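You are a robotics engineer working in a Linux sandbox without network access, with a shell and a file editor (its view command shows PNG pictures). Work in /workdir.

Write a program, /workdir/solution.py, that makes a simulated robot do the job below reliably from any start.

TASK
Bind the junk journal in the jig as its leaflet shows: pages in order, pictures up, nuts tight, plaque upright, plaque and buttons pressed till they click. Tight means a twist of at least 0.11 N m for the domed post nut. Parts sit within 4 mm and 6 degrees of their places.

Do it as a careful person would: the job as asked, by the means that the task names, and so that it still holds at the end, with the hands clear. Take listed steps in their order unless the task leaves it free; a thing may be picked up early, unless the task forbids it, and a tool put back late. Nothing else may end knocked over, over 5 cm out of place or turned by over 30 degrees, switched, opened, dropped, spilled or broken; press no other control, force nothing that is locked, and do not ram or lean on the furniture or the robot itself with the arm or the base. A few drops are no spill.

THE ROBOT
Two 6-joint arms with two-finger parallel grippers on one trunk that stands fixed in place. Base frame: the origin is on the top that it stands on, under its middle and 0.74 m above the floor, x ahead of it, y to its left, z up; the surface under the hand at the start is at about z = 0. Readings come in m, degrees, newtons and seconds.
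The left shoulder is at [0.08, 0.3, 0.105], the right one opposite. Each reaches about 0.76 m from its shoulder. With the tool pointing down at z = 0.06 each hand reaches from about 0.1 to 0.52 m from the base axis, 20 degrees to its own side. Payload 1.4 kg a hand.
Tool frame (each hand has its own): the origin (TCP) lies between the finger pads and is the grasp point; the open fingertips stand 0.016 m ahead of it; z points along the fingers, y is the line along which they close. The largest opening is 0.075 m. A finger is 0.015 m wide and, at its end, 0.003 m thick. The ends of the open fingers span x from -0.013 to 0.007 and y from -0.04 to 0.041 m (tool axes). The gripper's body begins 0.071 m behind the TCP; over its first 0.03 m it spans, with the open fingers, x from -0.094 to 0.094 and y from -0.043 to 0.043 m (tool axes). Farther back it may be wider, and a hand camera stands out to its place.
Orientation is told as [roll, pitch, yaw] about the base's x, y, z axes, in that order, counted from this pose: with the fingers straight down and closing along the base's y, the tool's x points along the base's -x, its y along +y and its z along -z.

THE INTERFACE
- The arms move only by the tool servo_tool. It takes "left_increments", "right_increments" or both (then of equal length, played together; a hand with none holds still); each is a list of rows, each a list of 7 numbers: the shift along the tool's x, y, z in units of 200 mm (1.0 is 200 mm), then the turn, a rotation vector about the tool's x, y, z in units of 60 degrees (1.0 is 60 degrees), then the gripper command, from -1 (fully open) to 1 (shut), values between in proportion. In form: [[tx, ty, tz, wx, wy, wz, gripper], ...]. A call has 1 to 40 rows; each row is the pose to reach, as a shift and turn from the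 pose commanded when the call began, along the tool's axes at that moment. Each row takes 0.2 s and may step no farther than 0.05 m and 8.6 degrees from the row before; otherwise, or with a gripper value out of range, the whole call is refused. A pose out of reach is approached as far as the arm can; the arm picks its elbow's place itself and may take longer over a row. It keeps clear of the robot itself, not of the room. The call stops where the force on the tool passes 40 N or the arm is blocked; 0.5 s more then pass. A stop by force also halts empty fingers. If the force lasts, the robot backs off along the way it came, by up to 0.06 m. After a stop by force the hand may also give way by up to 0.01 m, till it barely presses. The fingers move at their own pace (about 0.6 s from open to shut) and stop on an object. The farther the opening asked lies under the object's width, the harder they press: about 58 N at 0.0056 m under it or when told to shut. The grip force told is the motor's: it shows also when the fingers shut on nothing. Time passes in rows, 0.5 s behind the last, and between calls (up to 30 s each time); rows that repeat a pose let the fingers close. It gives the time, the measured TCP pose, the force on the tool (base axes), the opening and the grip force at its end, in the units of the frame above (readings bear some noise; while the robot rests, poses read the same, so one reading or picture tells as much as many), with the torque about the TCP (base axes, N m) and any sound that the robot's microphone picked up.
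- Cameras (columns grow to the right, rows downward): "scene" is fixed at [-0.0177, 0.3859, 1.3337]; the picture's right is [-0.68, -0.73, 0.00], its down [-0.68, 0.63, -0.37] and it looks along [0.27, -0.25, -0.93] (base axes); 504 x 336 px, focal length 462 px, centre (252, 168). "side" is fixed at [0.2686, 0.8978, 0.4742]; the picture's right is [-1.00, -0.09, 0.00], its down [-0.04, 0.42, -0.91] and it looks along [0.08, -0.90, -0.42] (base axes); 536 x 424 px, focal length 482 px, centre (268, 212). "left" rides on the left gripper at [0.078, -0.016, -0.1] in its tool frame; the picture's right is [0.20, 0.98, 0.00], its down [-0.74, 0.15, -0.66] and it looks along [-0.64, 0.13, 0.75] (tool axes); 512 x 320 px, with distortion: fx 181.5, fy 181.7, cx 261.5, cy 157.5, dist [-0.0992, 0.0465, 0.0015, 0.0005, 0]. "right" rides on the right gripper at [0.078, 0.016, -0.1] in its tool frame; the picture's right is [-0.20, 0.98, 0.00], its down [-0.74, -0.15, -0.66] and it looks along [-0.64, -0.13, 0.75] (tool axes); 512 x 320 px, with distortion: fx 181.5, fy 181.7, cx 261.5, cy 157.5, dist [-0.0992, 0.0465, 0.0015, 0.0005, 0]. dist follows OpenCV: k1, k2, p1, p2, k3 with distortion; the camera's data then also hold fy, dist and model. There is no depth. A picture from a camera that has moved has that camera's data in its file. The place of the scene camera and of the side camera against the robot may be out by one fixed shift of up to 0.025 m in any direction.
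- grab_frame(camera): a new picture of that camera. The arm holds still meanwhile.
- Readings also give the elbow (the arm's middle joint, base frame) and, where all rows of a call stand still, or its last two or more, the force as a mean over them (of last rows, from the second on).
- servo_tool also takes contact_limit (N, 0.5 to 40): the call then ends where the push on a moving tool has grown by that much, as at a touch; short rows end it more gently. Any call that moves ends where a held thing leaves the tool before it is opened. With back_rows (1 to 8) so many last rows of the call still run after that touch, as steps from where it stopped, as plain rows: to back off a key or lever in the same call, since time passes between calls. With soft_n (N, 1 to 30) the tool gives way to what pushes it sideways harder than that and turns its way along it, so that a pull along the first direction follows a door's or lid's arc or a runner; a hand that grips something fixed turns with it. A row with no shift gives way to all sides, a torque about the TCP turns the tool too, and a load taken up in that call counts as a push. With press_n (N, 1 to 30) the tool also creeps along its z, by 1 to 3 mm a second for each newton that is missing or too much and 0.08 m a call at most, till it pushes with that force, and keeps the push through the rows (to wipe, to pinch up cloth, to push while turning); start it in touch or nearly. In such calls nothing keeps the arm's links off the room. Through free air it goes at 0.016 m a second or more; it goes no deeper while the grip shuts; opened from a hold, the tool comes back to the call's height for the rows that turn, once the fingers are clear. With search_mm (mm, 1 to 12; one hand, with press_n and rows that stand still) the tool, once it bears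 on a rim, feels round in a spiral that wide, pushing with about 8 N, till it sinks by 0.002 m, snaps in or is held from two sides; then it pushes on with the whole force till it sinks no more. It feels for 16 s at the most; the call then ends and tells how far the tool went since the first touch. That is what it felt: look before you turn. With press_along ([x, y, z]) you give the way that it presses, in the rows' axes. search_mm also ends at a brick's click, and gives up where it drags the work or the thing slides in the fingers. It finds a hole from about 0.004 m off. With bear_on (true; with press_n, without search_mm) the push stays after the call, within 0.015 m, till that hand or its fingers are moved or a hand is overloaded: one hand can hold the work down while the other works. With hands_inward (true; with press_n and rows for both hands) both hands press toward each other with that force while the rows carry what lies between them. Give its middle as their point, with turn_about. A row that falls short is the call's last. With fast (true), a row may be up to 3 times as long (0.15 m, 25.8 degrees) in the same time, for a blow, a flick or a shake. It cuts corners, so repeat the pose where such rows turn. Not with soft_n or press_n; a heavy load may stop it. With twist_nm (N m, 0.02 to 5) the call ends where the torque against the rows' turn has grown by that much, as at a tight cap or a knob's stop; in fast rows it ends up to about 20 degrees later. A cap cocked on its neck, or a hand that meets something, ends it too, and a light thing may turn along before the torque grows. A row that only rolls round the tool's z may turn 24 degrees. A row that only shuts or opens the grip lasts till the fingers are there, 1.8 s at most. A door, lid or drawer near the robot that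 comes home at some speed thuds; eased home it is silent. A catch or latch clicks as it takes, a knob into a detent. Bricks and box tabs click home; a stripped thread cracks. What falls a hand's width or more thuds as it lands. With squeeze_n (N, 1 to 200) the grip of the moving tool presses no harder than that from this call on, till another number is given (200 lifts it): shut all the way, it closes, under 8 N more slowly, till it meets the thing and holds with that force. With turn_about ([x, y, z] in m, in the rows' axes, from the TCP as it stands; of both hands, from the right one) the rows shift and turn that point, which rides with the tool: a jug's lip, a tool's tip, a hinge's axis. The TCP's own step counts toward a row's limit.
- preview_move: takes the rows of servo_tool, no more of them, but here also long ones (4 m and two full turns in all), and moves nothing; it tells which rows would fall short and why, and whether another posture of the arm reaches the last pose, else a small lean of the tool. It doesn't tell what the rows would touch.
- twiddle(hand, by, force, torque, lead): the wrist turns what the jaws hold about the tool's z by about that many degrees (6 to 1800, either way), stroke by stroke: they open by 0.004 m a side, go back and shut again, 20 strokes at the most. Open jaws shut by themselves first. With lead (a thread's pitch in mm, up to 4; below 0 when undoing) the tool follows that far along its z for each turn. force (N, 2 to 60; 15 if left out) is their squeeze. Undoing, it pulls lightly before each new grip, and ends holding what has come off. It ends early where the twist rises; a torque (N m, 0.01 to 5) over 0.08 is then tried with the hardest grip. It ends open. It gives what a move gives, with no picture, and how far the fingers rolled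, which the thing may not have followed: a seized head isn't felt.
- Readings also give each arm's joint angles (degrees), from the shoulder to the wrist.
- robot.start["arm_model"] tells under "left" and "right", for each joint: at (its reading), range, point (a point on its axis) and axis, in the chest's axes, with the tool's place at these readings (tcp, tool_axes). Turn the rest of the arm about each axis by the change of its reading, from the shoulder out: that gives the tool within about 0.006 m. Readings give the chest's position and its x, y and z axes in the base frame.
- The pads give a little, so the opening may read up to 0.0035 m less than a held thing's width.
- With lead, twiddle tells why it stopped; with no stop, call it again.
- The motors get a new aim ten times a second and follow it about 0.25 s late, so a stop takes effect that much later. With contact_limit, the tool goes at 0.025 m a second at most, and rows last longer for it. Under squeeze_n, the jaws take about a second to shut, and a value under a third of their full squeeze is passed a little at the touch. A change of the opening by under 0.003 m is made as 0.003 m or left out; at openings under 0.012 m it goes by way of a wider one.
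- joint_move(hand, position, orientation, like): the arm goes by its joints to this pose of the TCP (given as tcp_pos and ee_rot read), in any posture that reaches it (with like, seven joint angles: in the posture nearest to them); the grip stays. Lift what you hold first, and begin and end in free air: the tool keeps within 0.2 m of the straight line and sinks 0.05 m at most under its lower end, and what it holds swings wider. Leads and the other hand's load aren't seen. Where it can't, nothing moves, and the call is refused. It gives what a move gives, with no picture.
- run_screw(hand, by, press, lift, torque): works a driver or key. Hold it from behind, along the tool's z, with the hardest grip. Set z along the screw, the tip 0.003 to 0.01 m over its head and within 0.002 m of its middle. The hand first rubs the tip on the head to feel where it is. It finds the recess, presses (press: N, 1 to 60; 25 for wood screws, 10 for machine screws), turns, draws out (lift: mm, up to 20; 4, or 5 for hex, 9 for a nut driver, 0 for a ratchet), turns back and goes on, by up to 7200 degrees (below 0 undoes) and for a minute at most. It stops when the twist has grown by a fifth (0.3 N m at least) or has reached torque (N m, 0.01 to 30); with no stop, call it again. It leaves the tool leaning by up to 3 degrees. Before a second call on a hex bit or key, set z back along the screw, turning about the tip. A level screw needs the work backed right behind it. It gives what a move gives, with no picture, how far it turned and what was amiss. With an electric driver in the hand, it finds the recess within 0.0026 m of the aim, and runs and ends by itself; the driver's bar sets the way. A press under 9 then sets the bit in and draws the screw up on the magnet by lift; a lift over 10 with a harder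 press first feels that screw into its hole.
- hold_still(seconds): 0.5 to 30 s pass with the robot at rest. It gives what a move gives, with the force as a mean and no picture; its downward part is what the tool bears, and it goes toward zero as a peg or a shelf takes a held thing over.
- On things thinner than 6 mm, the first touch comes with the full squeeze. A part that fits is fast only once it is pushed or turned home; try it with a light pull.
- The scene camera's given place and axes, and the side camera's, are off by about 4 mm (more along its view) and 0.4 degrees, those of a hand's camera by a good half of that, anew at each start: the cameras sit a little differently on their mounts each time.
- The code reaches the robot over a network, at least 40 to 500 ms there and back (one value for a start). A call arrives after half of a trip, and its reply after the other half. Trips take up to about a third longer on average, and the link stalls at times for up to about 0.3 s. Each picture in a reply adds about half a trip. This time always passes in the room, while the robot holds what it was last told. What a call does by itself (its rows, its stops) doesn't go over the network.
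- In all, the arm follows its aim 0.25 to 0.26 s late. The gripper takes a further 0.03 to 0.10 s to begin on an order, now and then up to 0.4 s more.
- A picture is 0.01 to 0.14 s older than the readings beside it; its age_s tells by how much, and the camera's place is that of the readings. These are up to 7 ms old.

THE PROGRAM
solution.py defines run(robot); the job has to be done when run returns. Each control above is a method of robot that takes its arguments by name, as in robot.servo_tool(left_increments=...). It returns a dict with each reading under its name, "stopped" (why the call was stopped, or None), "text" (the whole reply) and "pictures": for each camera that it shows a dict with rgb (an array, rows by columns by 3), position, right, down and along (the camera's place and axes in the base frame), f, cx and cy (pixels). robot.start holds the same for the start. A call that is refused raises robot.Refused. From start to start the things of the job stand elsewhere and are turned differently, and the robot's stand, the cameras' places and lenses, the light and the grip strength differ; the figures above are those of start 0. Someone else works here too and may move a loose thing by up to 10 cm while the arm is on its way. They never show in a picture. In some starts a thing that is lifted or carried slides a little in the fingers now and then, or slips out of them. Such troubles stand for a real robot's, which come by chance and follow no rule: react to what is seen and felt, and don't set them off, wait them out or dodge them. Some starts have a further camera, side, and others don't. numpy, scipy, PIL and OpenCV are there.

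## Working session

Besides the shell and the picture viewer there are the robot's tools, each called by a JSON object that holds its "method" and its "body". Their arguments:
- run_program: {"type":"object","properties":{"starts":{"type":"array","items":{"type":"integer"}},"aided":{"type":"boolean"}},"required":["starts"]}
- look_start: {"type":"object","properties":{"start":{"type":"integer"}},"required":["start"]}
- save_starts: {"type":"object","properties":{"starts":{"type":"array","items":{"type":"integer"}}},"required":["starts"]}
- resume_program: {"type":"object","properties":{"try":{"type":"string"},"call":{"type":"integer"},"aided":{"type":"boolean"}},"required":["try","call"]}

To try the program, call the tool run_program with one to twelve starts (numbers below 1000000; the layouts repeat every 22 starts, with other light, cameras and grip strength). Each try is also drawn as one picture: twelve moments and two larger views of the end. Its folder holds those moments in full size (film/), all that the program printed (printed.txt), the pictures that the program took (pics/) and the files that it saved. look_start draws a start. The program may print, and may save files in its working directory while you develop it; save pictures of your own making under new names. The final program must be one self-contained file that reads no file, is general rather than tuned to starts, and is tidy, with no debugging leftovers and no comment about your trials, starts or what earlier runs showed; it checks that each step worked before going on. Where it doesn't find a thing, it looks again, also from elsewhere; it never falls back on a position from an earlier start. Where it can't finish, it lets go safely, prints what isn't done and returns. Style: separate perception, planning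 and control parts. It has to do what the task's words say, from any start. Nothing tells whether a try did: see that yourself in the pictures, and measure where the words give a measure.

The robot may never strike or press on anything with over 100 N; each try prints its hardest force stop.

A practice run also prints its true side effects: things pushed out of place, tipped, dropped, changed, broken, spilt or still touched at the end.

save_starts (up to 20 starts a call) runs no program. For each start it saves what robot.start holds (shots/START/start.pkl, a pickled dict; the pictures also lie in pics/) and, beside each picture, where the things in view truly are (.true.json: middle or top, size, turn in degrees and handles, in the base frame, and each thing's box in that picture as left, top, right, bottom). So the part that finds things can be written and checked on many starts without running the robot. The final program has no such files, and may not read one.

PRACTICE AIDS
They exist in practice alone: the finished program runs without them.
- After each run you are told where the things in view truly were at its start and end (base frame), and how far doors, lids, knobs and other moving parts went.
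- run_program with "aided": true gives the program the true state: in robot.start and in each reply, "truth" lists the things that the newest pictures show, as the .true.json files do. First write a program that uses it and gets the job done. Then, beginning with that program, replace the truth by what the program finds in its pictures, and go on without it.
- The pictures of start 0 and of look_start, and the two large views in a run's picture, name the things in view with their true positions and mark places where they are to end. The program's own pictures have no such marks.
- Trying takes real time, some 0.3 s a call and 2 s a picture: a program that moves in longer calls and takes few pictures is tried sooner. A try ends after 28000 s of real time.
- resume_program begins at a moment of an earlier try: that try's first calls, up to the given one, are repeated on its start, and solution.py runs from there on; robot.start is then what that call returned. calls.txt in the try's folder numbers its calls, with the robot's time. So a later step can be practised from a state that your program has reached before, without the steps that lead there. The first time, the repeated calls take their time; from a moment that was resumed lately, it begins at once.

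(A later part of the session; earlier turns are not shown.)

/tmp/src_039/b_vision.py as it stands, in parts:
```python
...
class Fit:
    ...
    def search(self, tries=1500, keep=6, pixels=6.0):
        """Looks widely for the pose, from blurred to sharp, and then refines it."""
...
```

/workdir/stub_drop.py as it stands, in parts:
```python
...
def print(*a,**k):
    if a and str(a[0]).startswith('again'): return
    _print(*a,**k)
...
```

```bash
cd /workdir && ls runs/039_start95/f | grep -v jpg | head -5;  ls runs/039_start95/f | grep -c pkl; ls runs/039_start95/; ls runs/039_start95/pics | wc -l; python m.py 039_start95 3 600 183@35,5,70,65 193@35,5,70,65 195@35,5,70,65 196@15,10,65,75 197@15,10,65,75 198@15,10,65,75; sed -n 140,415p src/b_vision.py
```

```text
001.pkl
002.pkl
003.pkl
004.pkl
005.pkl
467
calls.txt
ck
f
film
film.png
log.txt
pics
printed.txt
replies.txt
solution.py
772
        return super().outline(eye, spacing) if eye[2] > 0 else ([], [])


class Wedge(Block):
    """A box whose top rises along x by `slope`; `size` gives its height in the middle."""

    def __init__(self, centre, size, slope, colour):
        super().__init__(centre, size, colour)
        self.slope = slope

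    def outline(self, eye, spacing):
        points, tangents = super().outline(eye - Z * self.slope * eye[0], spacing)
        for p, t in zip(points, tangents):
            share = (p[:, 2] / self.half[2] + 1) / 2
            p[:, 2] += share * self.slope * p[:, 0]
            t[:, 2] += share * self.slope * t[:, 0]
        return points, tangents

    def hit(self, eye, rays):
        shear = np.eye(3) - self.slope * np.outer(Z, X)
        deep = Block((0, 0, 0), 2 * self.half + Z, UNKNOWN)
        entry, top = deep.hit(shear @ eye + Z / 2, rays @ shear.T)
        above = eye[2] + np.where(np.isfinite(entry), entry, 0) * rays[:, 2] > -self.half[2]
        return np.where(above, entry, np.inf), top


class Round(Block):
    """An upright cylinder."""

    def __init__(self, centre, diameter, height, colour, by_hue=False):
        super().__init__(centre, (diameter, diameter, height), colour, by_hue=by_hue)

    def outline(self, eye, spacing):
        r, h = self.half[0], self.half[2]
        a = np.linspace(0, 2 * np.pi, max(12, int(2 * np.pi * r / spacing)), endpoint=False)
        ring = np.stack([np.cos(a), np.sin(a), 0 * a], 1)
        levels = (-h, h) if h > 3e-4 else (h,)
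        points, tangents = [r * ring + z * Z for z in levels], [np.cross(Z, ring)] * len(levels)
        count, reach = int(2 * h / spacing), np.hypot(eye[0], eye[1])
        if count and reach > 2 * r:
            for side in (-1, 1):
                b = np.arctan2(eye[1], eye[0]) + side * np.arccos(r / reach)
                z = ((np.arange(count) + 0.5) / count * 2 - 1) * h
                points.append(r * np.array([np.cos(b), np.sin(b), 0]) + z[:, None] * Z)
                tangents.append(np.tile(Z, (count, 1)))
        return points, tangents

    def hit(self, eye, rays):
        a, b = (rays[:, :2] ** 2).sum(1), rays[:, :2] @ eye[:2]
        with np.errstate(divide="ignore", invalid="ignore"):
            root = np.sqrt(b * b - a * (eye[:2] @ eye[:2] - self.half[0] ** 2))
            low, high = (-self.half[2] - eye[2]) / rays[:, 2], (self.half[2] - eye[2]) / rays[:, 2]
            cap = np.minimum(low, high)
            entry, leave = np.maximum((-b - root) / a, cap), np.minimum((-b + root) / a, np.maximum(low, high))
        return np.where((entry < leave) & (entry > 0), entry, np.inf), (cap >= entry) & (eye[2] > 0)


def cast(eye, points, things, behind):
    """Tones met by the rays from the eye through the points, and how far along; things are (pose, solids)."""
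    reach, seen = np.full(len(points), np.inf), np.tile(tones(behind), (len(points), 1))
    for T, solids in things:
        for solid in solids:
            into = inverse(T @ solid.T)
            t, top = solid.hit(apply(into, eye), (points - eye) @ into[:3, :3].T)
            nearer = t < reach
            reach[nearer], seen[nearer] = t[nearer], solid.tones[top[nearer].astype(int)]
    return seen, reach


class Edges:
    """The edges of a shape that one view should show, with the change of tone expected across each."""

    def __init__(self, view, shape, T, around=(), behind=UNKNOWN, pixels=3.0, hidden_too=False):
        spacing = pixels * norm(T[:3, 3] - view.eye) / view.f[0]
        points, tangents, owner, rim = [np.zeros((0, 3))], [np.zeros((0, 3))], [], []
        for n, solid in enumerate(shape):
            if solid.edges:
                for p, t in zip(*solid.outline(apply(inverse(T @ solid.T), view.eye), spacing)):
                    points.append(apply(solid.T, p))
                    tangents.append(t @ solid.T[:3, :3].T)
                    owner += [n] * len(p)
                    rim += [solid.rim and p[0, 2] == 0] * len(p)
        local, rim = np.vstack(points), np.array(rim, bool)
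        points, tangents = apply(T, local), np.vstack(tangents) @ T[:3, :3].T
        rays = points - view.eye
        distance = np.linalg.norm(rays, axis=1)
        across = unit(np.cross(tangents, rays) + 1e-12) * distance[:, None] / view.f[0]
        side = np.where(rim, 1.5, 0.7)[:, None] * across
        seen, reach = cast(view.eye, np.vstack([points - side, points + side, points]), [(T, shape), *around], behind)
        (before, after, _), reach = np.split(seen, 3), np.split(reach, 3)[2]
        by_hue = np.array([shape[n].by_hue for n in owner], bool)
        weights = np.where(by_hue[:, None], [0, 1, 2], 1).astype(np.float32)
        change = (after - before) * weights
        plain = (np.abs(change).max(1) < 0.02) | (np.isnan(before[:, 0]) & np.isnan(after[:, 0]))
        keep = (reach > np.where(rim, 0.98, 0.996)) & (rim | ~plain) & (hidden_too | view.shows(points))
        uv = view.project(points)
        along = unit(view.project(points + 1e-4 * tangents) - uv + 1e-12)
        normal = np.stack([-along[:, 1], along[:, 0]], 1)
        normal *= np.sign(((view.project(points + across) - uv) * normal).sum(1, keepdims=True))
        self.view, self.local, self.normal, self.rim = view, local[keep], normal[keep], rim[keep]
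        self.change = np.where(plain[:, None], 0, change)[keep].astype(np.float32)
        self.by_hue, self.weights, self.distance = by_hue[keep], weights[keep], distance[keep]

    def __len__(self):
        return len(self.local)

    def likeness(self, change):
        """How well measured changes of tone (points, trials, 3) suit the expected ones: 0 to about 1."""
        expected, change = self.change[:, None], change * self.weights[:, None]
        size = np.sqrt((change ** 2).sum(-1)) + 1e-6
        wanted = np.sqrt((expected ** 2).sum(-1)) + 1e-6
        cosine = np.maximum((change * expected).sum(-1) / (size * wanted), 0)
        known = cosine ** 2 * size / (size + np.minimum(0.25 * wanted, 0.2))
        return np.where(np.isnan(wanted), 0.8 * size / (size + 0.12), known)

    def rim_likeness(self, before, middle, after):
        """The same for a light line, from the brightness on it and on its two sides."""
        rise = np.maximum(middle - np.maximum(before, after), 0) * self.rim[:, None]
        return rise / (rise + 0.07)

    def scores(self, uv, image, width):
        """Likeness at pixel positions (points, trials, 2); hidden ones count as middling."""
        step = width * self.normal[:, None]
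        like = self.likeness(sample(image, uv + step) - sample(image, uv - step))
        if self.rim.any():
            like = np.maximum(like, self.rim_likeness(*(sample(image, uv + k * step)[..., 0] for k in (-1.5, 0, 1.5))))
        return np.where(self.view.open_at(uv, self.distance[:, None], 0), like, 0.15)

    def measure(self, uv, reach):
        """Offset along the normal to the best edge within reach, and its likeness."""
        t = np.arange(-reach - 2.5, reach + 2.51, 0.5)
        along = self.normal[:, ::-1] * [1, -1]
        line = uv[:, None] + t[:, None] * self.normal[:, None]
        colours = sum(sample(self.view.rgb, line + k * along[:, None]) for k in (-1, 0, 1)) / 3
        shade, t, before, after = tones(colours), t[4:-4], colours[:, 2:-6], colours[:, 6:-2]
        contrast = np.where(self.by_hue[:, None, None], np.cross(before, after), after - before)
        step = best_peak(t, np.linalg.norm(contrast, axis=-1), self.likeness(shade[:, 6:-2] - shade[:, 2:-6]))
        light = shade[..., 0]
        line = best_peak(t, colours[:, 4:-4].sum(-1), self.rim_likeness(light[:, :-8], light[:, 4:-4], light[:, 8:]))
        return np.where(line[1] > 0.6 * step[1], [line[0], np.maximum(line[1], step[1])], step)


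def best_peak(t, strength, likeness):
    """Per row: place and likeness of the peak of strength that suits best, near ones preferred."""
    peak = (strength[:, 1:-1] >= strength[:, :-2]) & (strength[:, 1:-1] >= strength[:, 2:])
    best = 1 + np.argmax(likeness[:, 1:-1] * peak * np.exp(-0.5 * (t[1:-1] / t[-1]) ** 2), axis=1)
    rows = np.arange(len(strength))
    a, b, c = (strength[rows, best + k] for k in (-1, 0, 1))
    fine = np.clip((a - c) / np.minimum(2 * (a - 2 * b + c), -1e-6), -0.5, 0.5)
    return t[best] + 0.5 * fine, likeness[rows, best] * peak[rows, best - 1]


def freedoms(shift, degrees, axes=None, pivot=(0, 0, 0)):
    """Expected errors of a pose, as rows of shift and turn: along and about `axes`, turning about `pivot`."""
    axes = np.eye(3) if axes is None else axes
    shifts = [np.r_[s * a, 0, 0, 0] for s, a in zip(np.broadcast_to(shift, 3), axes.T) if s]
    spins = [np.radians(d) * np.r_[np.cross(pivot, a), a] for d, a in zip(np.broadcast_to(degrees, 3), axes.T) if d]
    return np.array(shifts + spins).reshape(-1, 6)


def camera_freedoms(view, T, shift, degrees):
    """The same for an object at T, as they come from a doubt about the camera's pose."""
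    return freedoms(shift, degrees, pivot=apply(inverse(T), view.eye))


class Fit:
    """Fits the pose of a shape to one or more views. `loose` holds the expected errors of the guess."""

    def __init__(self, views, shape, guess, loose, around=(), behind=UNKNOWN):
        self.views, self.shape, self.guess, self.loose = views, shape, guess, loose
        self.around, self.behind = around, behind
        self.x = np.zeros(len(loose))
        self.edges, self.likeness, self.offsets = [], np.zeros(0), np.zeros(0)
        self.information = np.zeros((len(loose), len(loose)))

    @property
    def T(self):
        return self.guess @ nudge(self.x @ self.loose)

    def find_edges(self, pixels):
        found = [Edges(view, self.shape, self.T, self.around, self.behind, pixels) for view in self.views]
        self.edges = [edges for edges in found if len(edges)]

    def pixels(self, edges):
        """Pixel positions of the edge points and their derivatives (points, 2, freedoms)."""
        T = self.T
        moves = self.loose[:, None, :3] + np.cross(self.loose[:, None, 3:], edges.local)
        uv = edges.view.project(apply(T, edges.local))
        return uv, np.moveaxis(edges.view.project(apply(T, edges.local + 0.01 * moves)) - uv, 0, -1) / 0.01

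    def search(self, tries=1500, keep=6, pixels=6.0):
        """Looks widely for the pose, from blurred to sharp, and then refines it."""
        self.find_edges(pixels)
        if not self.edges:
            return self
        rng = np.random.default_rng(0)
        linear = [self.pixels(edges) for edges in self.edges]
        slopes = np.vstack([np.einsum("nik,ni->nk", J, e.normal) for (_, J), e in zip(linear, self.edges)])
        stiffness = slopes.T @ slopes / len(slopes)
        seeds, spread = self.x[None], np.eye(len(self.x))
        for width in (4.0, 3.0, 2.0, 1.4, 1.0):
            if width > 1.5 and np.trace(stiffness) < width ** 2:
                continue
            trials = seeds[np.arange(tries) % len(seeds)]
            trials[len(seeds):] += rng.normal(size=(tries - len(seeds), len(self.x))) @ spread.T
            score = sum(e.scores((uv[..., None] + J @ (trials - self.x).T).transpose(0, 2, 1).astype(np.float32),
                                 cv2.GaussianBlur(e.view.tones, (0, 0), 0.4 * width), width).sum(0)
                        for (uv, J), e in zip(linear, self.edges)) / len(slopes) - 0.003 * (trials ** 2).sum(1)
            order, seeds = np.argsort(-score)[:200], []
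            for x in trials[order]:
                if len(seeds) < keep and all((x - s) @ stiffness @ (x - s) > width ** 2 for s in seeds):
                    seeds.append(x)
            seeds, tries = np.array(seeds), max(tries * 2 // 3, 400)
            spread = np.linalg.cholesky(np.linalg.inv(2 * np.eye(len(self.x)) + stiffness * len(self.x) / width ** 2))
        results = []
        for x in seeds[:3]:
            self.x = x.copy()
            self.refine((2.5, 1.5), pixels)
            results.append((self.match - 0.003 * self.x @ self.x, self.x))
        self.x = max(results, key=lambda result: result[0])[1]
        return self.refine((1.5, 1.5))

    def refine(self, reaches=(4, 3, 2, 1.5, 1.5), pixels=3.0):
        """Draws the shape onto the nearest suitable edges."""
        for n, reach in enumerate(reaches):
            if n % 3 == 0:
                self.find_edges(pixels)
            if not self.edges:
                self.likeness = self.offsets = np.zeros(0)
                return self
            parts = []
            for edges in self.edges:
                uv, J = self.pixels(edges)
                parts.append((np.einsum("nik,ni->nk", J, edges.normal), *edges.measure(uv, reach)))
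            slopes, offsets, self.likeness = (np.concatenate(part) for part in zip(*parts))
            step = np.zeros(len(self.x))
            for scale in (0.6 * reach, 0.4 * reach, 0.3 * reach, 0.3 * reach):
                weight = pixels / 3 * self.likeness ** 2 / (1 + ((offsets - slopes @ step) / scale) ** 2) ** 2
                self.information = slopes.T @ (weight[:, None] * slopes)
                step = np.linalg.solve(self.information + np.eye(len(step)), slopes.T @ (weight * offsets) - self.x)
            self.x, self.offsets = self.x + step, offsets - slopes @ step
        return self

    @property
    def support(self):
        """Per edge point: how well the picture bears it out."""
        return self.likeness * np.exp(-0.5 * (self.offsets / 0.7) ** 2)

    @property
    def match(self):
        return float(self.support.sum() / (len(self.offsets) + 3))


def likelier(near, wide):
    """Of a fit near the guess and one from a wider search: the first, unless the second is clearly better."""
    return wide if wide.match > near.match + 0.07 else near


def scan(view, shape, area, yaws, behind, pixels, count=4):
    """The likeliest places of a shape that stands on the table within area ((x0, x1), (y0, y1))."""
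    tile, found = 0.15, []
    image = cv2.GaussianBlur(view.tones, (0, 0), 1.0)
    for x, y, yaw in itertools.product(*(np.arange(low + tile / 2, high + tile / 2, tile) for low, high in area), yaws):
        T = flat_pose((x, y, 0), yaw)
        if (T[:3, 3] - view.eye) @ view.T[:3, 2] < 0.1 or np.abs(view.project(T[:3, 3]) / view.size - 0.5).max() > 0.7:
            continue
        edges = Edges(view, shape, T, behind=behind, pixels=pixels, hidden_too=True)
        steps = np.arange(-tile / 2, tile / 2, max(2.2 * norm(T[:3, 3] - view.eye) / view.f[0], 0.005))
        shifts = np.array([(a, b, 0) for a in steps for b in steps])
        score = edges.scores(view.project(apply(T, edges.local)[:, None] + shifts), image, 2.0).mean(0)
        found += [(score[k], shifted(T, shifts[k])) for k in np.argsort(-score)[:3]]
    places = []
    for _, T in sorted(found, key=lambda item: -item[0]):
        if len(places) < count and all(apart(T, seen)[0] > 0.018 for seen in places):
            places.append(T)
    return places
```

View /workdir/v/a.png

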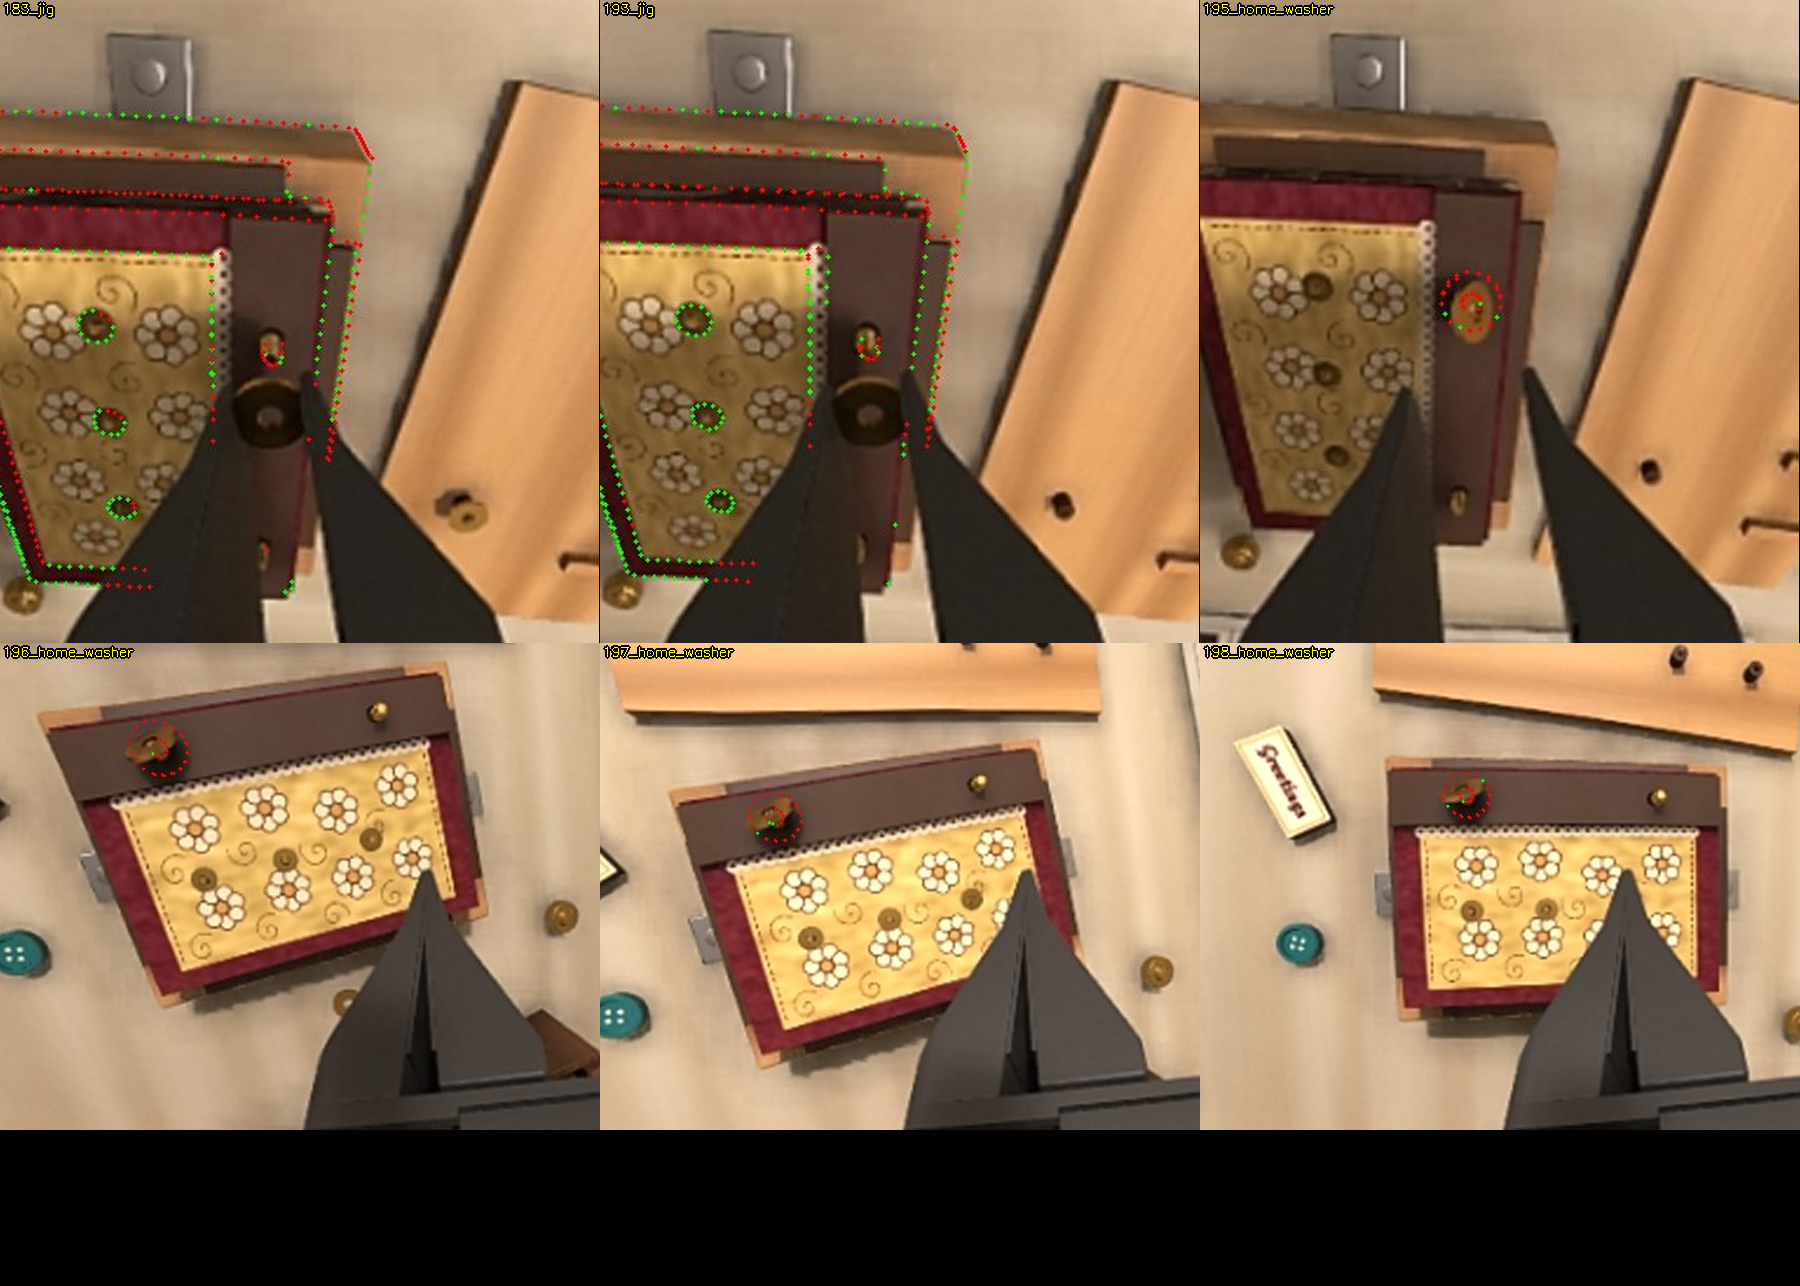

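```bash
cd /workdir && sed -n 765,884p runs/039_start95/log.txt | grep -E "peck|rim|held|jig|touch|at_" | cut -c1-120 | sed 's/^\[\([0-9]*\) [0-9]*s c[0-9]*\]/\1/'; grep -n "SINKING\|def next_peck" -A0 src/*.py; sed -n '/^def stirring/,$p' src/e_plans_small.py
```

```text
684 #183 jig match 0.30/500 d [-1.6  0.5  0.7] [-0.4  0.1  0.1]
684 #184 held_washer match 0.45/30 d [-0.  -0.5  0.1] [-0.1 -0.   0. ] tilt 0.471 mid -0.184 -0.086
685 rim -2.639 [2.5, 0.5, 8.1]
686 peck [0. 0. 0.] [ 0.8 -0.8 -0.3] [1.6, 0.6, 9.7]
687 peck [-0.9  1.2  0. ] [0.8 1.4 0. ] [-0.7, 0.1, 6.8]
688 peck [-1.6  0.4  0. ] [ 0.4  0.7 -0.1] [-0.1, 0.7, 5.4]
689 peck [0.5 0.1 0. ] [ 1.8  1.1 -0.2] [-2.4, 0.5, 5.4]
690 peck [-2.2 -0.6  0. ] [-2.  -0.3 -0.3] [0.1, 0.6, 6.0]
691 peck [-1.9 -0.6  0. ] [-0.6 -0.2 -0.1] [-0.8, 1.1, 4.2]
692 peck [ 0.9 -0.6  0. ] [ 1.9 -0.1 -0.2] [-0.9, 1.0, 5.7]
693 peck [-2.1  1.1  0. ] [-1.7  1.  -0.2] [-1.0, -0.4, 5.7]
694 peck [-1.3 -2.1  0. ] [ 0.  -1.4 -0.1] [-1.8, 1.1, 4.7]
695 peck [-1.6  1.6  0. ] [ 0.5  1.8 -0.1] [0.5, 1.8, 6.0]
696 peck [ 0.6 -1.9  0. ] [ 2.2 -1.8 -2.4] [-1.9, 0.6, 2.2]
697 peck [ 1.9 -0.1  0. ] [ 2.2 -1.2 -2.3] [-0.7, 0.1, 3.6]
699 #185 jig match 0.30/487 d [-1.8  0.4  0.8] [-0.4  0.1 -0.1]
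699 #186 held_washer match 0.44/29 d [ 0.6  0.6 -0.1] [ 0.1  0.  -0. ] tilt 0.402 mid -0.754 -0.174
700 rim -3.291 [1.2, 0.3, 7.3]
701 peck [0. 0. 0.] [ 0.6  0.5 -0.6] [3.4, -0.5, 10.0]
702 peck [-1.1 -1.   0. ] [ 0.5 -1.  -0.6] [-0.4, 0.3, 5.3]
703 peck [-2.1 -0.1  0. ] [-0.6  0.  -0.5] [-0.7, -0.4, 4.9]
704 peck [ 0.9 -0.4  0. ] [ 2.3 -0.5 -0.6] [-2.0, 0.7, 4.4]
705 peck [0.4 1.2 0. ] [ 2.   1.3 -0.5] [1.1, 0.5, 6.2]
706 peck [-1.4  1.7  0. ] [-0.6  0.6 -0.6] [1.3, 0.5, 6.6]
707 peck [-0.9  2.   0. ] [ 0.8  2.3 -0.6] [-1.9, 0.7, 4.3]
708 peck [ 0.1 -2.   0. ] [ 1.7 -0.8 -0.5] [-0.4, -0.1, 5.4]
709 peck [-2.2 -1.6  0. ] [-0.9 -2.1 -0.9] [-0.3, -0.5, 4.8]
710 peck [-0.2 -2.3  0. ] [ 1.4 -1.8 -0.8] [-1.8, 0.7, 5.2]
711 peck [-1.9  1.7  0. ] [-1.2  1.8 -0.9] [0.5, 0.8, 5.9]
712 peck [-2.9 -0.8  0. ] [-3.  -0.2 -0.8] [-2.1, 0.5, 4.9]
714 #187 jig match 0.30/490 d [-1.  -2.1  0.1] [-0.4  0.  -0.2]
714 #188 held_washer match 0.42/28 d [ 0.4  0.5 -0.1] [ 0.1  0.  -0. ] tilt 0.535 mid -1.029 -0.268
715 rim -3.731 [2.5, 0.0, 7.2]
716 peck [0. 0. 0.] [ 0.5 -0.1 -0.8] [0.6, 1.5, 8.9]
717 peck [-1.5  0.   0. ] [ 0.1  0.1 -0.5] [0.1, 0.3, 5.1]
718 peck [0.7 0.7 0. ] [ 2.6  0.9 -2.7] [0.5, 0.0, 4.3]
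719 peck [ 0.3 -1.   0. ] [ 0.8 -0.4 -0.6] [-1.3, 0.7, 5.1]
720 peck [-0.6  1.4  0. ] [ 0.8  1.  -0.6] [-1.3, 1.4, 5.8]
721 peck [-1.8 -1.3  0. ] [-0.8 -0.7 -0.8] [-1.3, 0.8, 4.3]
722 peck [ 0.9 -1.1  0. ] [ 3.  -0.2 -2.8] [0.3, 1.3, 4.0]
723 peck [-2.1  1.1  0. ] [-1.   1.2 -0.5] [-0.1, -0.3, 4.4]
724 peck [ 0.1 -1.9  0. ] [ 0.9 -1.4 -0.6] [-1.7, 2.1, 5.9]
725 peck [-0.6  1.9  0. ] [ 0.4  2.5 -0.9] [-0.9, 1.2, 4.6]
726 peck [ 0.9 -1.7  0. ] [ 3.  -0.5 -2.6] [0.2, 1.7, 4.2]
727 peck [0.6 1.6 0. ] [ 1.9  1.6 -0.9] [-1.9, 0.5, 5.8]
744 #192 at_washer [ 0.7901 -0.071   0.9869]
749 #193 jig match 0.35/496 d [-1.   0.3  0.3] [-0.3  0.   0.1]
749 #194 held_washer match 0.40/31 d [ 1.9 -1.4  0.3] [-0.  -0.1  0. ] tilt 0.281 mid -0.262 -0.268
750 rim 3.273 [3.9, 0.5, 14.6]
751 peck [0. 0. 0.] [ 0.5 -0.1 -5. ] [0.7, 0.9, 4.3]
src/e_plans_small.py:21:SINKING = {"strip": (0.011, 0.0055, -0.003), "washer": (0.008, 0.0033, -0.003), "nut": (0.007, 0.0016, -0.008),
--
src/e_plans_small.py:315:def next_peck(aims, landings):
--
src/i_parts.py:287:        depth, least, lowest = SINKING[self.kind]
def stirring(radius, twist):
    """Small motions once round a circle and back to its middle, with turns to and fro by `twist` degrees."""
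    return [*(flat_pose(radius * turn(Z, angle) @ Y, twist * np.sin(np.radians(2 * angle))) for angle in range(0, 360, 45)), pose()]


def stroke_angles(model, bench, seat, hold, width):
    """The turns of a nut, falling from the greatest to the least, through which the hand can follow it from `seat`."""
    angles = np.arange(240, -241, -STROKE_STEP)
    space = work_space(model, bench, seat[:3, 3], width)
    q = model.joints(shifted(seat @ pose(R=turns(2, angles)), 0.004 * Z) @ hold)
    able = (joint_room(q) > 6) & (space.gaps(q).min(1) > 0) | (angles == 0)
    able[1:] &= ~(np.abs(np.diff(q, axis=0)).max(1) > 20)
    stretches = ndimage.label(able)[0]
    return angles[stretches == stretches[angles == 0]]
```

```bash
cd /workdir && cat > t81.py <<'E'
import glob,re,sys
for f in sorted(glob.glob('runs/0[23][0-9]_start*/log.txt')):
    if int(f[5:8])<27: continue
    kind=None;line=''
    out=[]
    for l in open(f):
        m=re.search(r'held_(\w+) match',l)
        if m: kind=m.group(1)
        m=re.search(r'grasp (\w+) (\w+)',l)
        if m: hand=m.group(2)
        if kind==sys.argv[1]:
            m=re.search(r'\] rim (\S+)',l)
            if m: out.append([hand[0],float(m.group(1))])
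            m=re.search(r'\] peck \[(.*?)\] \[(.*?)\]',l)
            if m: out[-1].append(m.group(2).split())
    if out: print(f[5:-8],' | '.join(f"{o[0]} rim {o[1]:.1f} n{len(o)-2} "+(','.join(o[-1]) if len(o)>2 else '') for o in out))
E
python t81.py washer
```

```text
029_start55 l rim -0.9 n1 0.4,-1.1,-6.7 | l rim -0.5 n3 0.,-1.4,-6.8
029_start56 l rim -1.1 n1 0.1,-1.4,-5.8 | l rim -0.9 n11 -0.7,-2.7,-5.8
029_start57 l rim -0.3 n1 -0.1,-0.4,-6.4 | l rim -0.7 n6 -0.1,-2.3,-4.6
029_start58 r rim -0.4 n2 -1.,1.4,-6.3 | r rim 0.8 n3 -0.8,-1.,-5.5
029_start59 r rim -1.3 n3 1.8,-0.5,-3.8 | r rim -0.8 n1 1.2,-0.9,-5.6
029_start60 l rim -0.9 n1 -0.1,-0.7,-5.4 | l rim -0.8 n2 0.6,-1.4,-4.6
029_start61 l rim -1.0 n1 0.4,-0.8,-7.5 | l rim -1.1 n4 1.5,-1.8,-7.
029_start62 l rim -1.6 n12 -1.,-2.4,-0.4 | l rim -1.7 n3 -0.3,-1.1,-5.2 | l rim -1.2 n3 0.1,-1.8,-7.3
029_start63 l rim -0.3 n4 0.8,1.6,-5.9 | l rim -0.6 n2 1.8,-1.3,-5.
029_start64 l rim -0.6 n5 1.2,0.9,-5.3 | l rim -0.8 n1 0.2,-0.6,-6.
029_start65 l rim -1.2 n2 0.9,0.2,-6.6 | l rim -1.4 n1 0.2,-1.6,-6.7
032_start55 l rim -0.4 n1 0.2,-1.9,-8.9
032_start58 r rim -0.5 n3 1.3,-0.1,-7.6
032_start60 l rim 0.8 n1 0.2,-0.1,-7.7
032_start61 l rim -2.7 n10 2.7,-3.4,-8.9
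032_start62 l rim -1.3 n4 1.4,-0.4,-8.2
039_start91 l rim -2.4 n2 1.7,0.5,-7. | l rim -2.3 n4 1.1,-0.2,-4.1
039_start92 l rim -1.1 n1 0.,-0.9,-6.1 | l rim -0.0 n1 -0.1,-0.3,-6.7
039_start95 r rim -2.6 n12 2.2,-1.2,-2.3 | r rim -3.3 n12 -3.,-0.2,-0.8 | r rim -3.7 n12 1.9,1.6,-0.9 | r rim 3.3 n1 0.5,-0.1,-5. | r rim 1.7 n1 0.6,-1.3,-8.1
039_start96 l rim -0.8 n4 1.6,0.7,-6.5 | l rim -1.9 n10 1.1,-2.2,-5.6
```

```bash
cd /workdir && cat src/z_run.py src/g_task.py src/f_control.py
```

```text
def run(robot):
    """Does the whole job, or as much of it as can be done, and leaves the hands clear."""
    place = Workplace(robot)
    to_do = [f"{name} sheet" for name in LEAFLET_ORDER] + [kind for kind, _ in PART_ORDER]
    try:
        place.survey()
        for name in LEAFLET_ORDER:
            DEV["checkpoint"](place, f"s{len(place.bench.laid)}")  #DBG
            Sheet(place, name).bind()
            del to_do[0]
        DEV["checkpoint"](place, "s11")  #DBG
        lookout = Lookout(place)
        lookout.find_tray()
        for kind, spot in PART_ORDER:
            DEV["checkpoint"](lookout, f"p{len(place.bench.mounted)}")  #DBG
            Piece(place, lookout, kind, spot).mount()
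            del to_do[0]
        print("The journal is bound.")
    except (Trouble, ValueError) as trouble:
        note("GAVE UP", __import__("traceback").format_exc())  #DBG
        print(f"Not done: {', '.join(to_do)}; {trouble}.")
    if place.bench:
        place.clear()
# =============================================================================
# The job: getting to know the bench
# =============================================================================


class Workplace:
    """The robot at the bench: finds the jig and the rack, and learns from the jig how the arms truly stand."""

    def __init__(self, robot):
        self.rig = Rig(robot)
        self.arms, self.bench = self.rig.arms, None

    def travel(self, arm, q, make_way=True, **boxes):
        self.rig.travel(arm, q, obstacles(self.bench, **boxes), make_way)

    def make_way(self, arm, poses):
        self.rig.make_way(arm, arm.model.joints(np.array(poses)), obstacles(self.bench))

    def back_off(self, arm):
        """Draws a hand back from whatever it is at, as far as there is room."""
        with suppress(Stop):
            arm.withdraw(STAND_OFF, self.rig.space(arm, obstacles(self.bench, open_rack=True)))
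        arm.get_in_step()

    def look_from(self, arm, sights, near=None, shun=(), **boxes):
        """A picture with one of the sights, from near the posture `near` and unlike those in `shun`."""
        tried = list(shun)

        def look():
            space = self.rig.space(arm, obstacles(self.bench))
            tried.append(best_viewpoint(space, arm.q if near is None else near, sights, tried, len(tried)))
            self.travel(arm, tried[-1], make_way=False, **boxes)
            return arm.look()

        return persist(look, times=3)

    def survey(self):
        self.bench = self.overlook()
        for arm in self.arms.values():
            self.travel(arm, PARKED, make_way=False)
            arm.feel_empty()
        for arm in self.arms.values():
            persist(lambda: self.calibrate(arm), times=2)
            self.travel(arm, PARKED)
        self.find_rack()

    def overlook(self):
        """Finds the jig and the rack from above; the arms go up and aside if they may be hiding them."""
        bench = find_bench(self.rig.scene(self.rig.robot.start["pictures"]["scene"]))
        for swings in ((-50, 0), (20, 0), (-70, 30)):
            if bench is None:
                for arm, swing in zip(self.arms.values(), swings):
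                    arm.rise(swing)
                bench = find_bench(self.rig.scene())
        if bench is None:
            raise Trouble("the jig and the rack were not found")
        return bench

    def find_rack(self):
        """Looks down on the rack, and searches round its last place if it isn't there."""
        bench, points, visited = self.bench, rack_points(self.bench), []
        for n in range(4):
            arm = self.arms["left" if n == 2 else "right"]
            sights = [Sight(points, side * bench.rack[:3, 1] + 1.5 * Z, 25, (0.22 + 0.02 * n, 0.33)) for side in (-1, 1)]
            view = self.look_from(arm, sights, shun=visited)
            visited.append(arm.q)
            fit, leans = search_rack(view, bench)
            show(fit, "findrack", leans)  #DBG
            if fit.match > GOOD_MATCH:
                bench.rack, bench.leans = level(fit.T), leans
                return
        raise Trouble("the rack was not found")

    def calibrate(self, arm):
        visited = []
        for n, bearing in enumerate((0, 180, 240, 300, 0, 60, 120)):
            towards = Z + min(n, 0.7) * turn(Z, bearing) @ X
            sight = Sight(jig_points(self.bench), towards, 35, (0.24, 0.3) if n < 2 else (0.16, 0.25))
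            view = self.look_from(arm, [sight], shun=visited)
            visited.append(arm.q)
            known = len(arm.model.sightings)
            fit = locate_jig(view, self.bench, *((0.015, 3) if known == 0 else (0.006, 2) if known < 4 else (0.003, 1)))
            show(fit, "cal", arm.hand)  #DBG
            if fit.match > GOOD_MATCH:
                if not any(model.sightings for model in self.rig.models.values()):
                    shift = (fit.T - self.bench.jig)[:3, 3] * [1, 1, 0]
                    self.bench.jig, self.bench.rack = shifted(self.bench.jig, shift), shifted(self.bench.rack, shift)
                self.learn(arm, view, fit)
        if len(arm.model.sightings) < 5:
            raise Trouble(f"the {arm.hand} hand's camera doesn't see the jig well")

    def learn(self, arm, view, fit):
        """Corrects the view and the arm's model by a fit of the jig."""
        view.T = self.bench.jig @ inverse(fit.T) @ view.T
        arm.model.learn(arm.q, view.T, self.bench.jig)
        note("learnt", arm.hand, "left over", np.round(apart(view.T, arm.tool @ arm.model.mount), 4), "zero", arm.model.zero.round(1), "seat", (arm.model.mount - arm.model.told_mount)[:3, 3].round(4))  #DBG

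    def clear(self):
        """Puts down whatever a hand still holds, and takes both hands away from the work."""
        for arm in sorted(self.arms.values(), key=lambda arm: len(arm.load)):
            try:
                if len(arm.load):
                    self.travel(arm, plan_put_away(Space(arm.model, arm.carried, obstacles(self.bench)), self.bench, arm.load))
                    arm.grip(arm.opening + 0.02)
                    arm.load = NO_BALLS
                    self.back_off(arm)
                self.travel(arm, PARKED)
            except Trouble as trouble:
                print(f"the {arm.hand} arm stays where it is:", trouble)
# =============================================================================
# Control
# =============================================================================

FRICTION_LEAD = np.array([0.2, 0.33, 0.45, 0.4, 0.42, 0.4])
PARKED = np.array([0.0, -20.0, 100.0, 65.0, 90.0, 0.0])
RAISED = np.array([0.0, -35.0, 85.0, 80.0, 90.0, 0.0])
RESTS = np.array([[swing, *bend, 90.0, 0.0] for swing in range(-60, 61, 15)
                  for bend in (PARKED[1:4], (-45, 115, 75), RAISED[1:4], (-60, 130, 50))])
MOST_ROWS = 40


def persist(step, recover=lambda: None, times=4, troubles=(Trouble, ValueError)):
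    """Does a step; after a trouble it recovers and does the step anew, up to that many times in all."""
    for _ in range(times - 1):
        try:
            return step()
        except troubles as trouble:
            print("again, because", trouble)
            note("AGAIN", trouble, "" if isinstance(trouble, Trouble) else __import__("traceback").format_exc())  #DBG
            recover()
    return step()


class Lag:
    """Running estimate of how far (degrees) each joint stays behind its command, by sag and by friction."""

    def __init__(self):
        self.x, self.doubt = np.r_[np.zeros(6), FRICTION_LEAD], np.diag(np.repeat([0.15, 0.1], 6) ** 2)

    def at(self, heading):
        return self.x[:6] + self.x[6:] * heading

    def learn(self, error, heading, J, travelled):
        """One step of a Kalman filter; J is the arm's Jacobian, through which the scatter of its aim comes."""
        self.doubt += np.diag(np.repeat([0.08, 0.03], 6) ** 2) * min(travelled + 0.03, 1)
        scatter = np.linalg.solve(J, np.diag(np.repeat([0.0005, 0.002], 3)))
        H = np.c_[np.eye(6), np.diag(heading)]
        spread = H @ self.doubt @ H.T + scatter @ scatter.T + np.diag((0.08 + 0.4 * (1 - np.abs(heading))) ** 2)
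        gain = self.doubt @ H.T @ np.linalg.inv(spread)
        self.x += gain @ np.clip(error, -2, 2)
        self.doubt -= gain @ H @ self.doubt


class Arm:
    """One arm. Its commands lead the wanted readings by what friction and sag hold back."""

    def __init__(self, rig, hand):
        self.rig, self.hand, self.width, self.load = rig, hand, MAX_OPENING, NO_BALLS
        self.read(rig.robot.start)
        self.model = ArmModel(hand, inverse(forward(hand, self.q)) @ told_pose(rig.robot.start["pictures"][hand]))
        self.lag, self.empty_force = Lag(), 0.0
        self.lose_command()

    def read(self, reply):
        self.reply, self.q, self.opening = reply, joints_read(self.hand, reply), reply[self.hand + "_opening"]

    @property
    def tool(self):
        return self.model.tool(self.q)

    @property
    def carried(self):
        return np.vstack([hand_balls(self.hand, self.opening), self.load])

    def balls(self, with_load=True):
        return np.vstack(arm_balls(self.model, self.q, self.carried if with_load else hand_balls(self.hand, self.opening)))

    @property
    def holding(self):
        """Shut on even a thin card, the fingers press harder than when they are shut on nothing."""
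        force = self.reply[self.hand + "_gripper_force"]
        return force > (4 if self.opening > 0.002 else self.empty_force + 7)

    def check_load(self):
        if len(self.load) and not self.holding:
            raise Trouble(f"the {self.hand} hand has lost what it held")

    def feel_empty(self):
        self.grip(0.0)
        self.grip(0.0)
        self.empty_force = self.reply[self.hand + "_gripper_force"]

    def lose_command(self):
        """After a stop the commanded pose is known only roughly."""
        self.goal, self.heading, self.command, self.in_step = self.q, np.zeros(6), forward(self.hand, self.q), False

    def get_in_step(self):
        """Makes the pose as it reads the commanded one, if the robot allows it there; for free air only."""
        if not self.in_step:
            self.lose_command()
            with suppress(Trouble):
                self.rig.call("joint_move", hand=self.hand, position=list(self.reply[self.hand + "_tcp_pos"]),
                              orientation=list(self.reply[self.hand + "_ee_rot"]))
                self.in_step = True

    def aim(self, q):
        self.heading = np.clip(self.heading + (q - self.goal) / 0.15, -1, 1)
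        self.goal = q
        return forward(self.hand, q + self.lag.at(self.heading))

    def send(self, aims, **options):
        """Plays commanded poses and returns why the call stopped, if it did."""
        steps = [difference(self.command, T) for T in aims]
        rows = [[*(d[:3] / 0.2).tolist(), *(np.degrees(d[3:]) / 60).tolist(), 1 - 2 * self.width / MAX_OPENING] for d in steps]
        self.command = aims[-1]
        reply = self.rig.call("servo_tool", **{self.hand + "_increments": rows}, **options)
        stopped = reply["stopped"] or ("out of reach" if "out of reach" in reply["text"] else None)
        if stopped:
            self.lose_command()
        return stopped

    def follow(self, postures, free=True, **options):
        """Goes through the postures, one a row, and learns from the error that is left in free air."""
        before, aims = self.q, [self.command]
        for q in postures:
            origin = aims[-1]
            d = difference(origin, self.aim(q))
            count = int(max(norm(d[:3]) / 0.048, np.degrees(norm(d[3:])) / 8.3)) + 1
            aims += [origin @ nudge(d * n / count) for n in range(1, count + 1)]
        for n in range(1, len(aims), MOST_ROWS):
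            stopped = self.send(aims[n:n + MOST_ROWS], **options)
            if stopped:
                raise Stop(f"the {self.hand} arm was stopped: {stopped}")
        note("move", self.hand[0], len(postures), "q", self.q.round(0), "err", (self.goal - self.q).round(2), "hd", self.heading.round(1), "mm", (1e3 * (self.model.tool(self.goal) - self.tool)[:3, 3]).round(1), self.lag.x.round(2))  #DBG
        if free and self.in_step and norm(self.shortfall) < 0.012:
            self.lag.learn(self.goal - self.q, self.heading, jacobian(self.hand, self.q), effort(before, self.q))

    def tour(self, postures):
        """Follows postures through free air; when it is stopped, it goes a little way back along them."""
        way = np.vstack([self.goal, postures])
        try:
            self.follow(postures)
        except Stop:
            with suppress(Stop):
                self.follow(way[:np.argmin(effort(way, self.q))][:-4:-1], free=False)
            raise

    @property
    def shortfall(self):
        """The way from where the tool is to where it was sent."""
        return (self.model.tool(self.goal) - self.tool)[:3, 3]

    def glide(self, *poses, step=0.008, free=True):
        """Moves the tool along straight lines through the poses."""
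        postures = self.goal[None]
        for T in poses:
            postures = np.vstack([postures, straight_way(self.model, postures[-1], T, step)])
            if joint_room(postures[1:]).min() < min(0, joint_room(self.goal) - 0.5):
                raise Trouble(f"the {self.hand} arm can't go straight there")
        self.follow(postures[1:], free)

    def withdraw(self, distance, space=None):
        """Draws the hand back along its fingers as far as the joints allow, and the space if one is given."""
        postures = straight_way(self.model, self.goal, backed(self.tool, distance), 0.007)
        able = joint_room(postures) > 0
        if space:
            able &= space.clearance(postures) > min(space.clearance(self.q[None])[0] - 0.003, 0.008)
        if able[0]:
            self.follow(postures[np.minimum.accumulate(able)], free=space is None)

    def rise(self, swing):
        """Lifts the hand high above all that may stand on the table, and then swings the arm to that angle."""
        self.get_in_step()
        lifted = np.r_[self.q[0], max(self.q[1] - 25, RAISED[1]), self.q[2:]]
        way = [self.q, lifted, np.r_[self.q[0], RAISED[1:]], np.r_[swing, RAISED[1:]]]
        self.follow(Space(self.model, self.carried, []).paced(way))

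    def grip(self, width):
        self.width = float(width)
        self.send([self.command] * 2)

    def push(self, rest, point, force):
        """From the posture `rest`, bears straight down on a point with about that force."""
        with suppress(Stop):
            self.follow(np.linspace(self.goal, pressing(self.hand, rest, point, force), 4)[1:], free=False)

    def twist(self, postures, torque):
        """Turns what is held through the postures; tells whether it bore that torque before their end."""
        try:
            self.follow(postures, free=False, twist_nm=torque)
        except Stop as stop:
            return "torque" in str(stop)
        return False

    def look(self, fine=False):
        """A picture from the hand; `fine` counts only the slender ends of the fingers as hiding things."""
        picture = self.rig.picture(self.hand)
        self.q = joints_for(self.hand, told_pose(picture) @ inverse(self.model.told_mount))
        balls = self.rig.balls()
        if fine:
            balls = np.vstack([self.rig.arms[other(self.hand)].balls(), placed(self.tool, fine_hand_balls(self.hand, self.opening))])
        return View(picture, self.tool @ self.model.mount, balls)


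class Rig:
    """The robot with both of its arms."""

    def __init__(self, robot):
        self.robot, self.sounds = robot, []
        self.arms = {hand: Arm(self, hand) for hand in HANDS}
        self.models = {hand: arm.model for hand, arm in self.arms.items()}

    def call(self, name, **arguments):
        try:
            reply = getattr(self.robot, name)(**arguments)
        except self.robot.Refused as refusal:
            for arm in self.arms.values():
                arm.lose_command()
            raise Trouble(f"{name} was refused: {refusal}") from refusal
        for arm in self.arms.values():
            arm.read(reply)
        self.sounds += [line for line in reply["text"].splitlines() if line.startswith("heard")]
        return reply

    def heard(self, *sounds):
        return any(sound in line for line in self.sounds for sound in sounds)

    def picture(self, camera):
        return self.robot.grab_frame(camera=camera)["pictures"][camera]

    def balls(self):
        return np.vstack([arm.balls(with_load=False) for arm in self.arms.values()])

    def scene(self, picture=None):
        picture = picture or self.picture("scene")
        return View(picture, told_pose(picture), self.balls())

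    def space(self, arm, boxes):
        return Space(arm.model, arm.carried, boxes, self.arms[other(arm.hand)].balls())

    def travel(self, arm, q, boxes, make_way=True):
        """Takes an arm to a posture round all obstacles; if allowed, the other arm goes out of the way."""
        def go():
            arm.get_in_step()
            if make_way:
                self.make_way(arm, q[None], boxes)
            try:
                way = self.space(arm, boxes).route(arm.goal, q)
            except Trouble:
                if not make_way:
                    raise
                self.make_way(arm, np.linspace(arm.goal, q, 6), boxes, 0.12)
                way = self.space(arm, boxes).route(arm.goal, q)
            arm.tour(self.space(arm, boxes).paced(way))

        if not joint_room(q) > 0:
            raise Trouble(f"the place is out of the {arm.hand} arm's reach")
        persist(go, arm.check_load, 3, Stop)

    def make_way(self, arm, postures, boxes, gap=0.055):
        """Puts the other arm to rest elsewhere if it is nearer than `gap` to this arm in one of the postures."""
        idle = self.arms[other(arm.hand)]
        swept = np.concatenate(arm_balls(arm.model, postures, arm.carried), -2).reshape(-1, 4)
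        if ball_gap(idle.balls(), swept) < gap:
            room = np.minimum(Space(idle.model, idle.carried, [], swept).gaps(RESTS)[:, -1], gap + 0.05)
            clearance = np.minimum(self.space(idle, boxes).clearance(RESTS), 0.04)
            self.travel(idle, RESTS[np.argmax(room + 5 * clearance - 0.02 * effort(RESTS, PARKED))], boxes, False)
```

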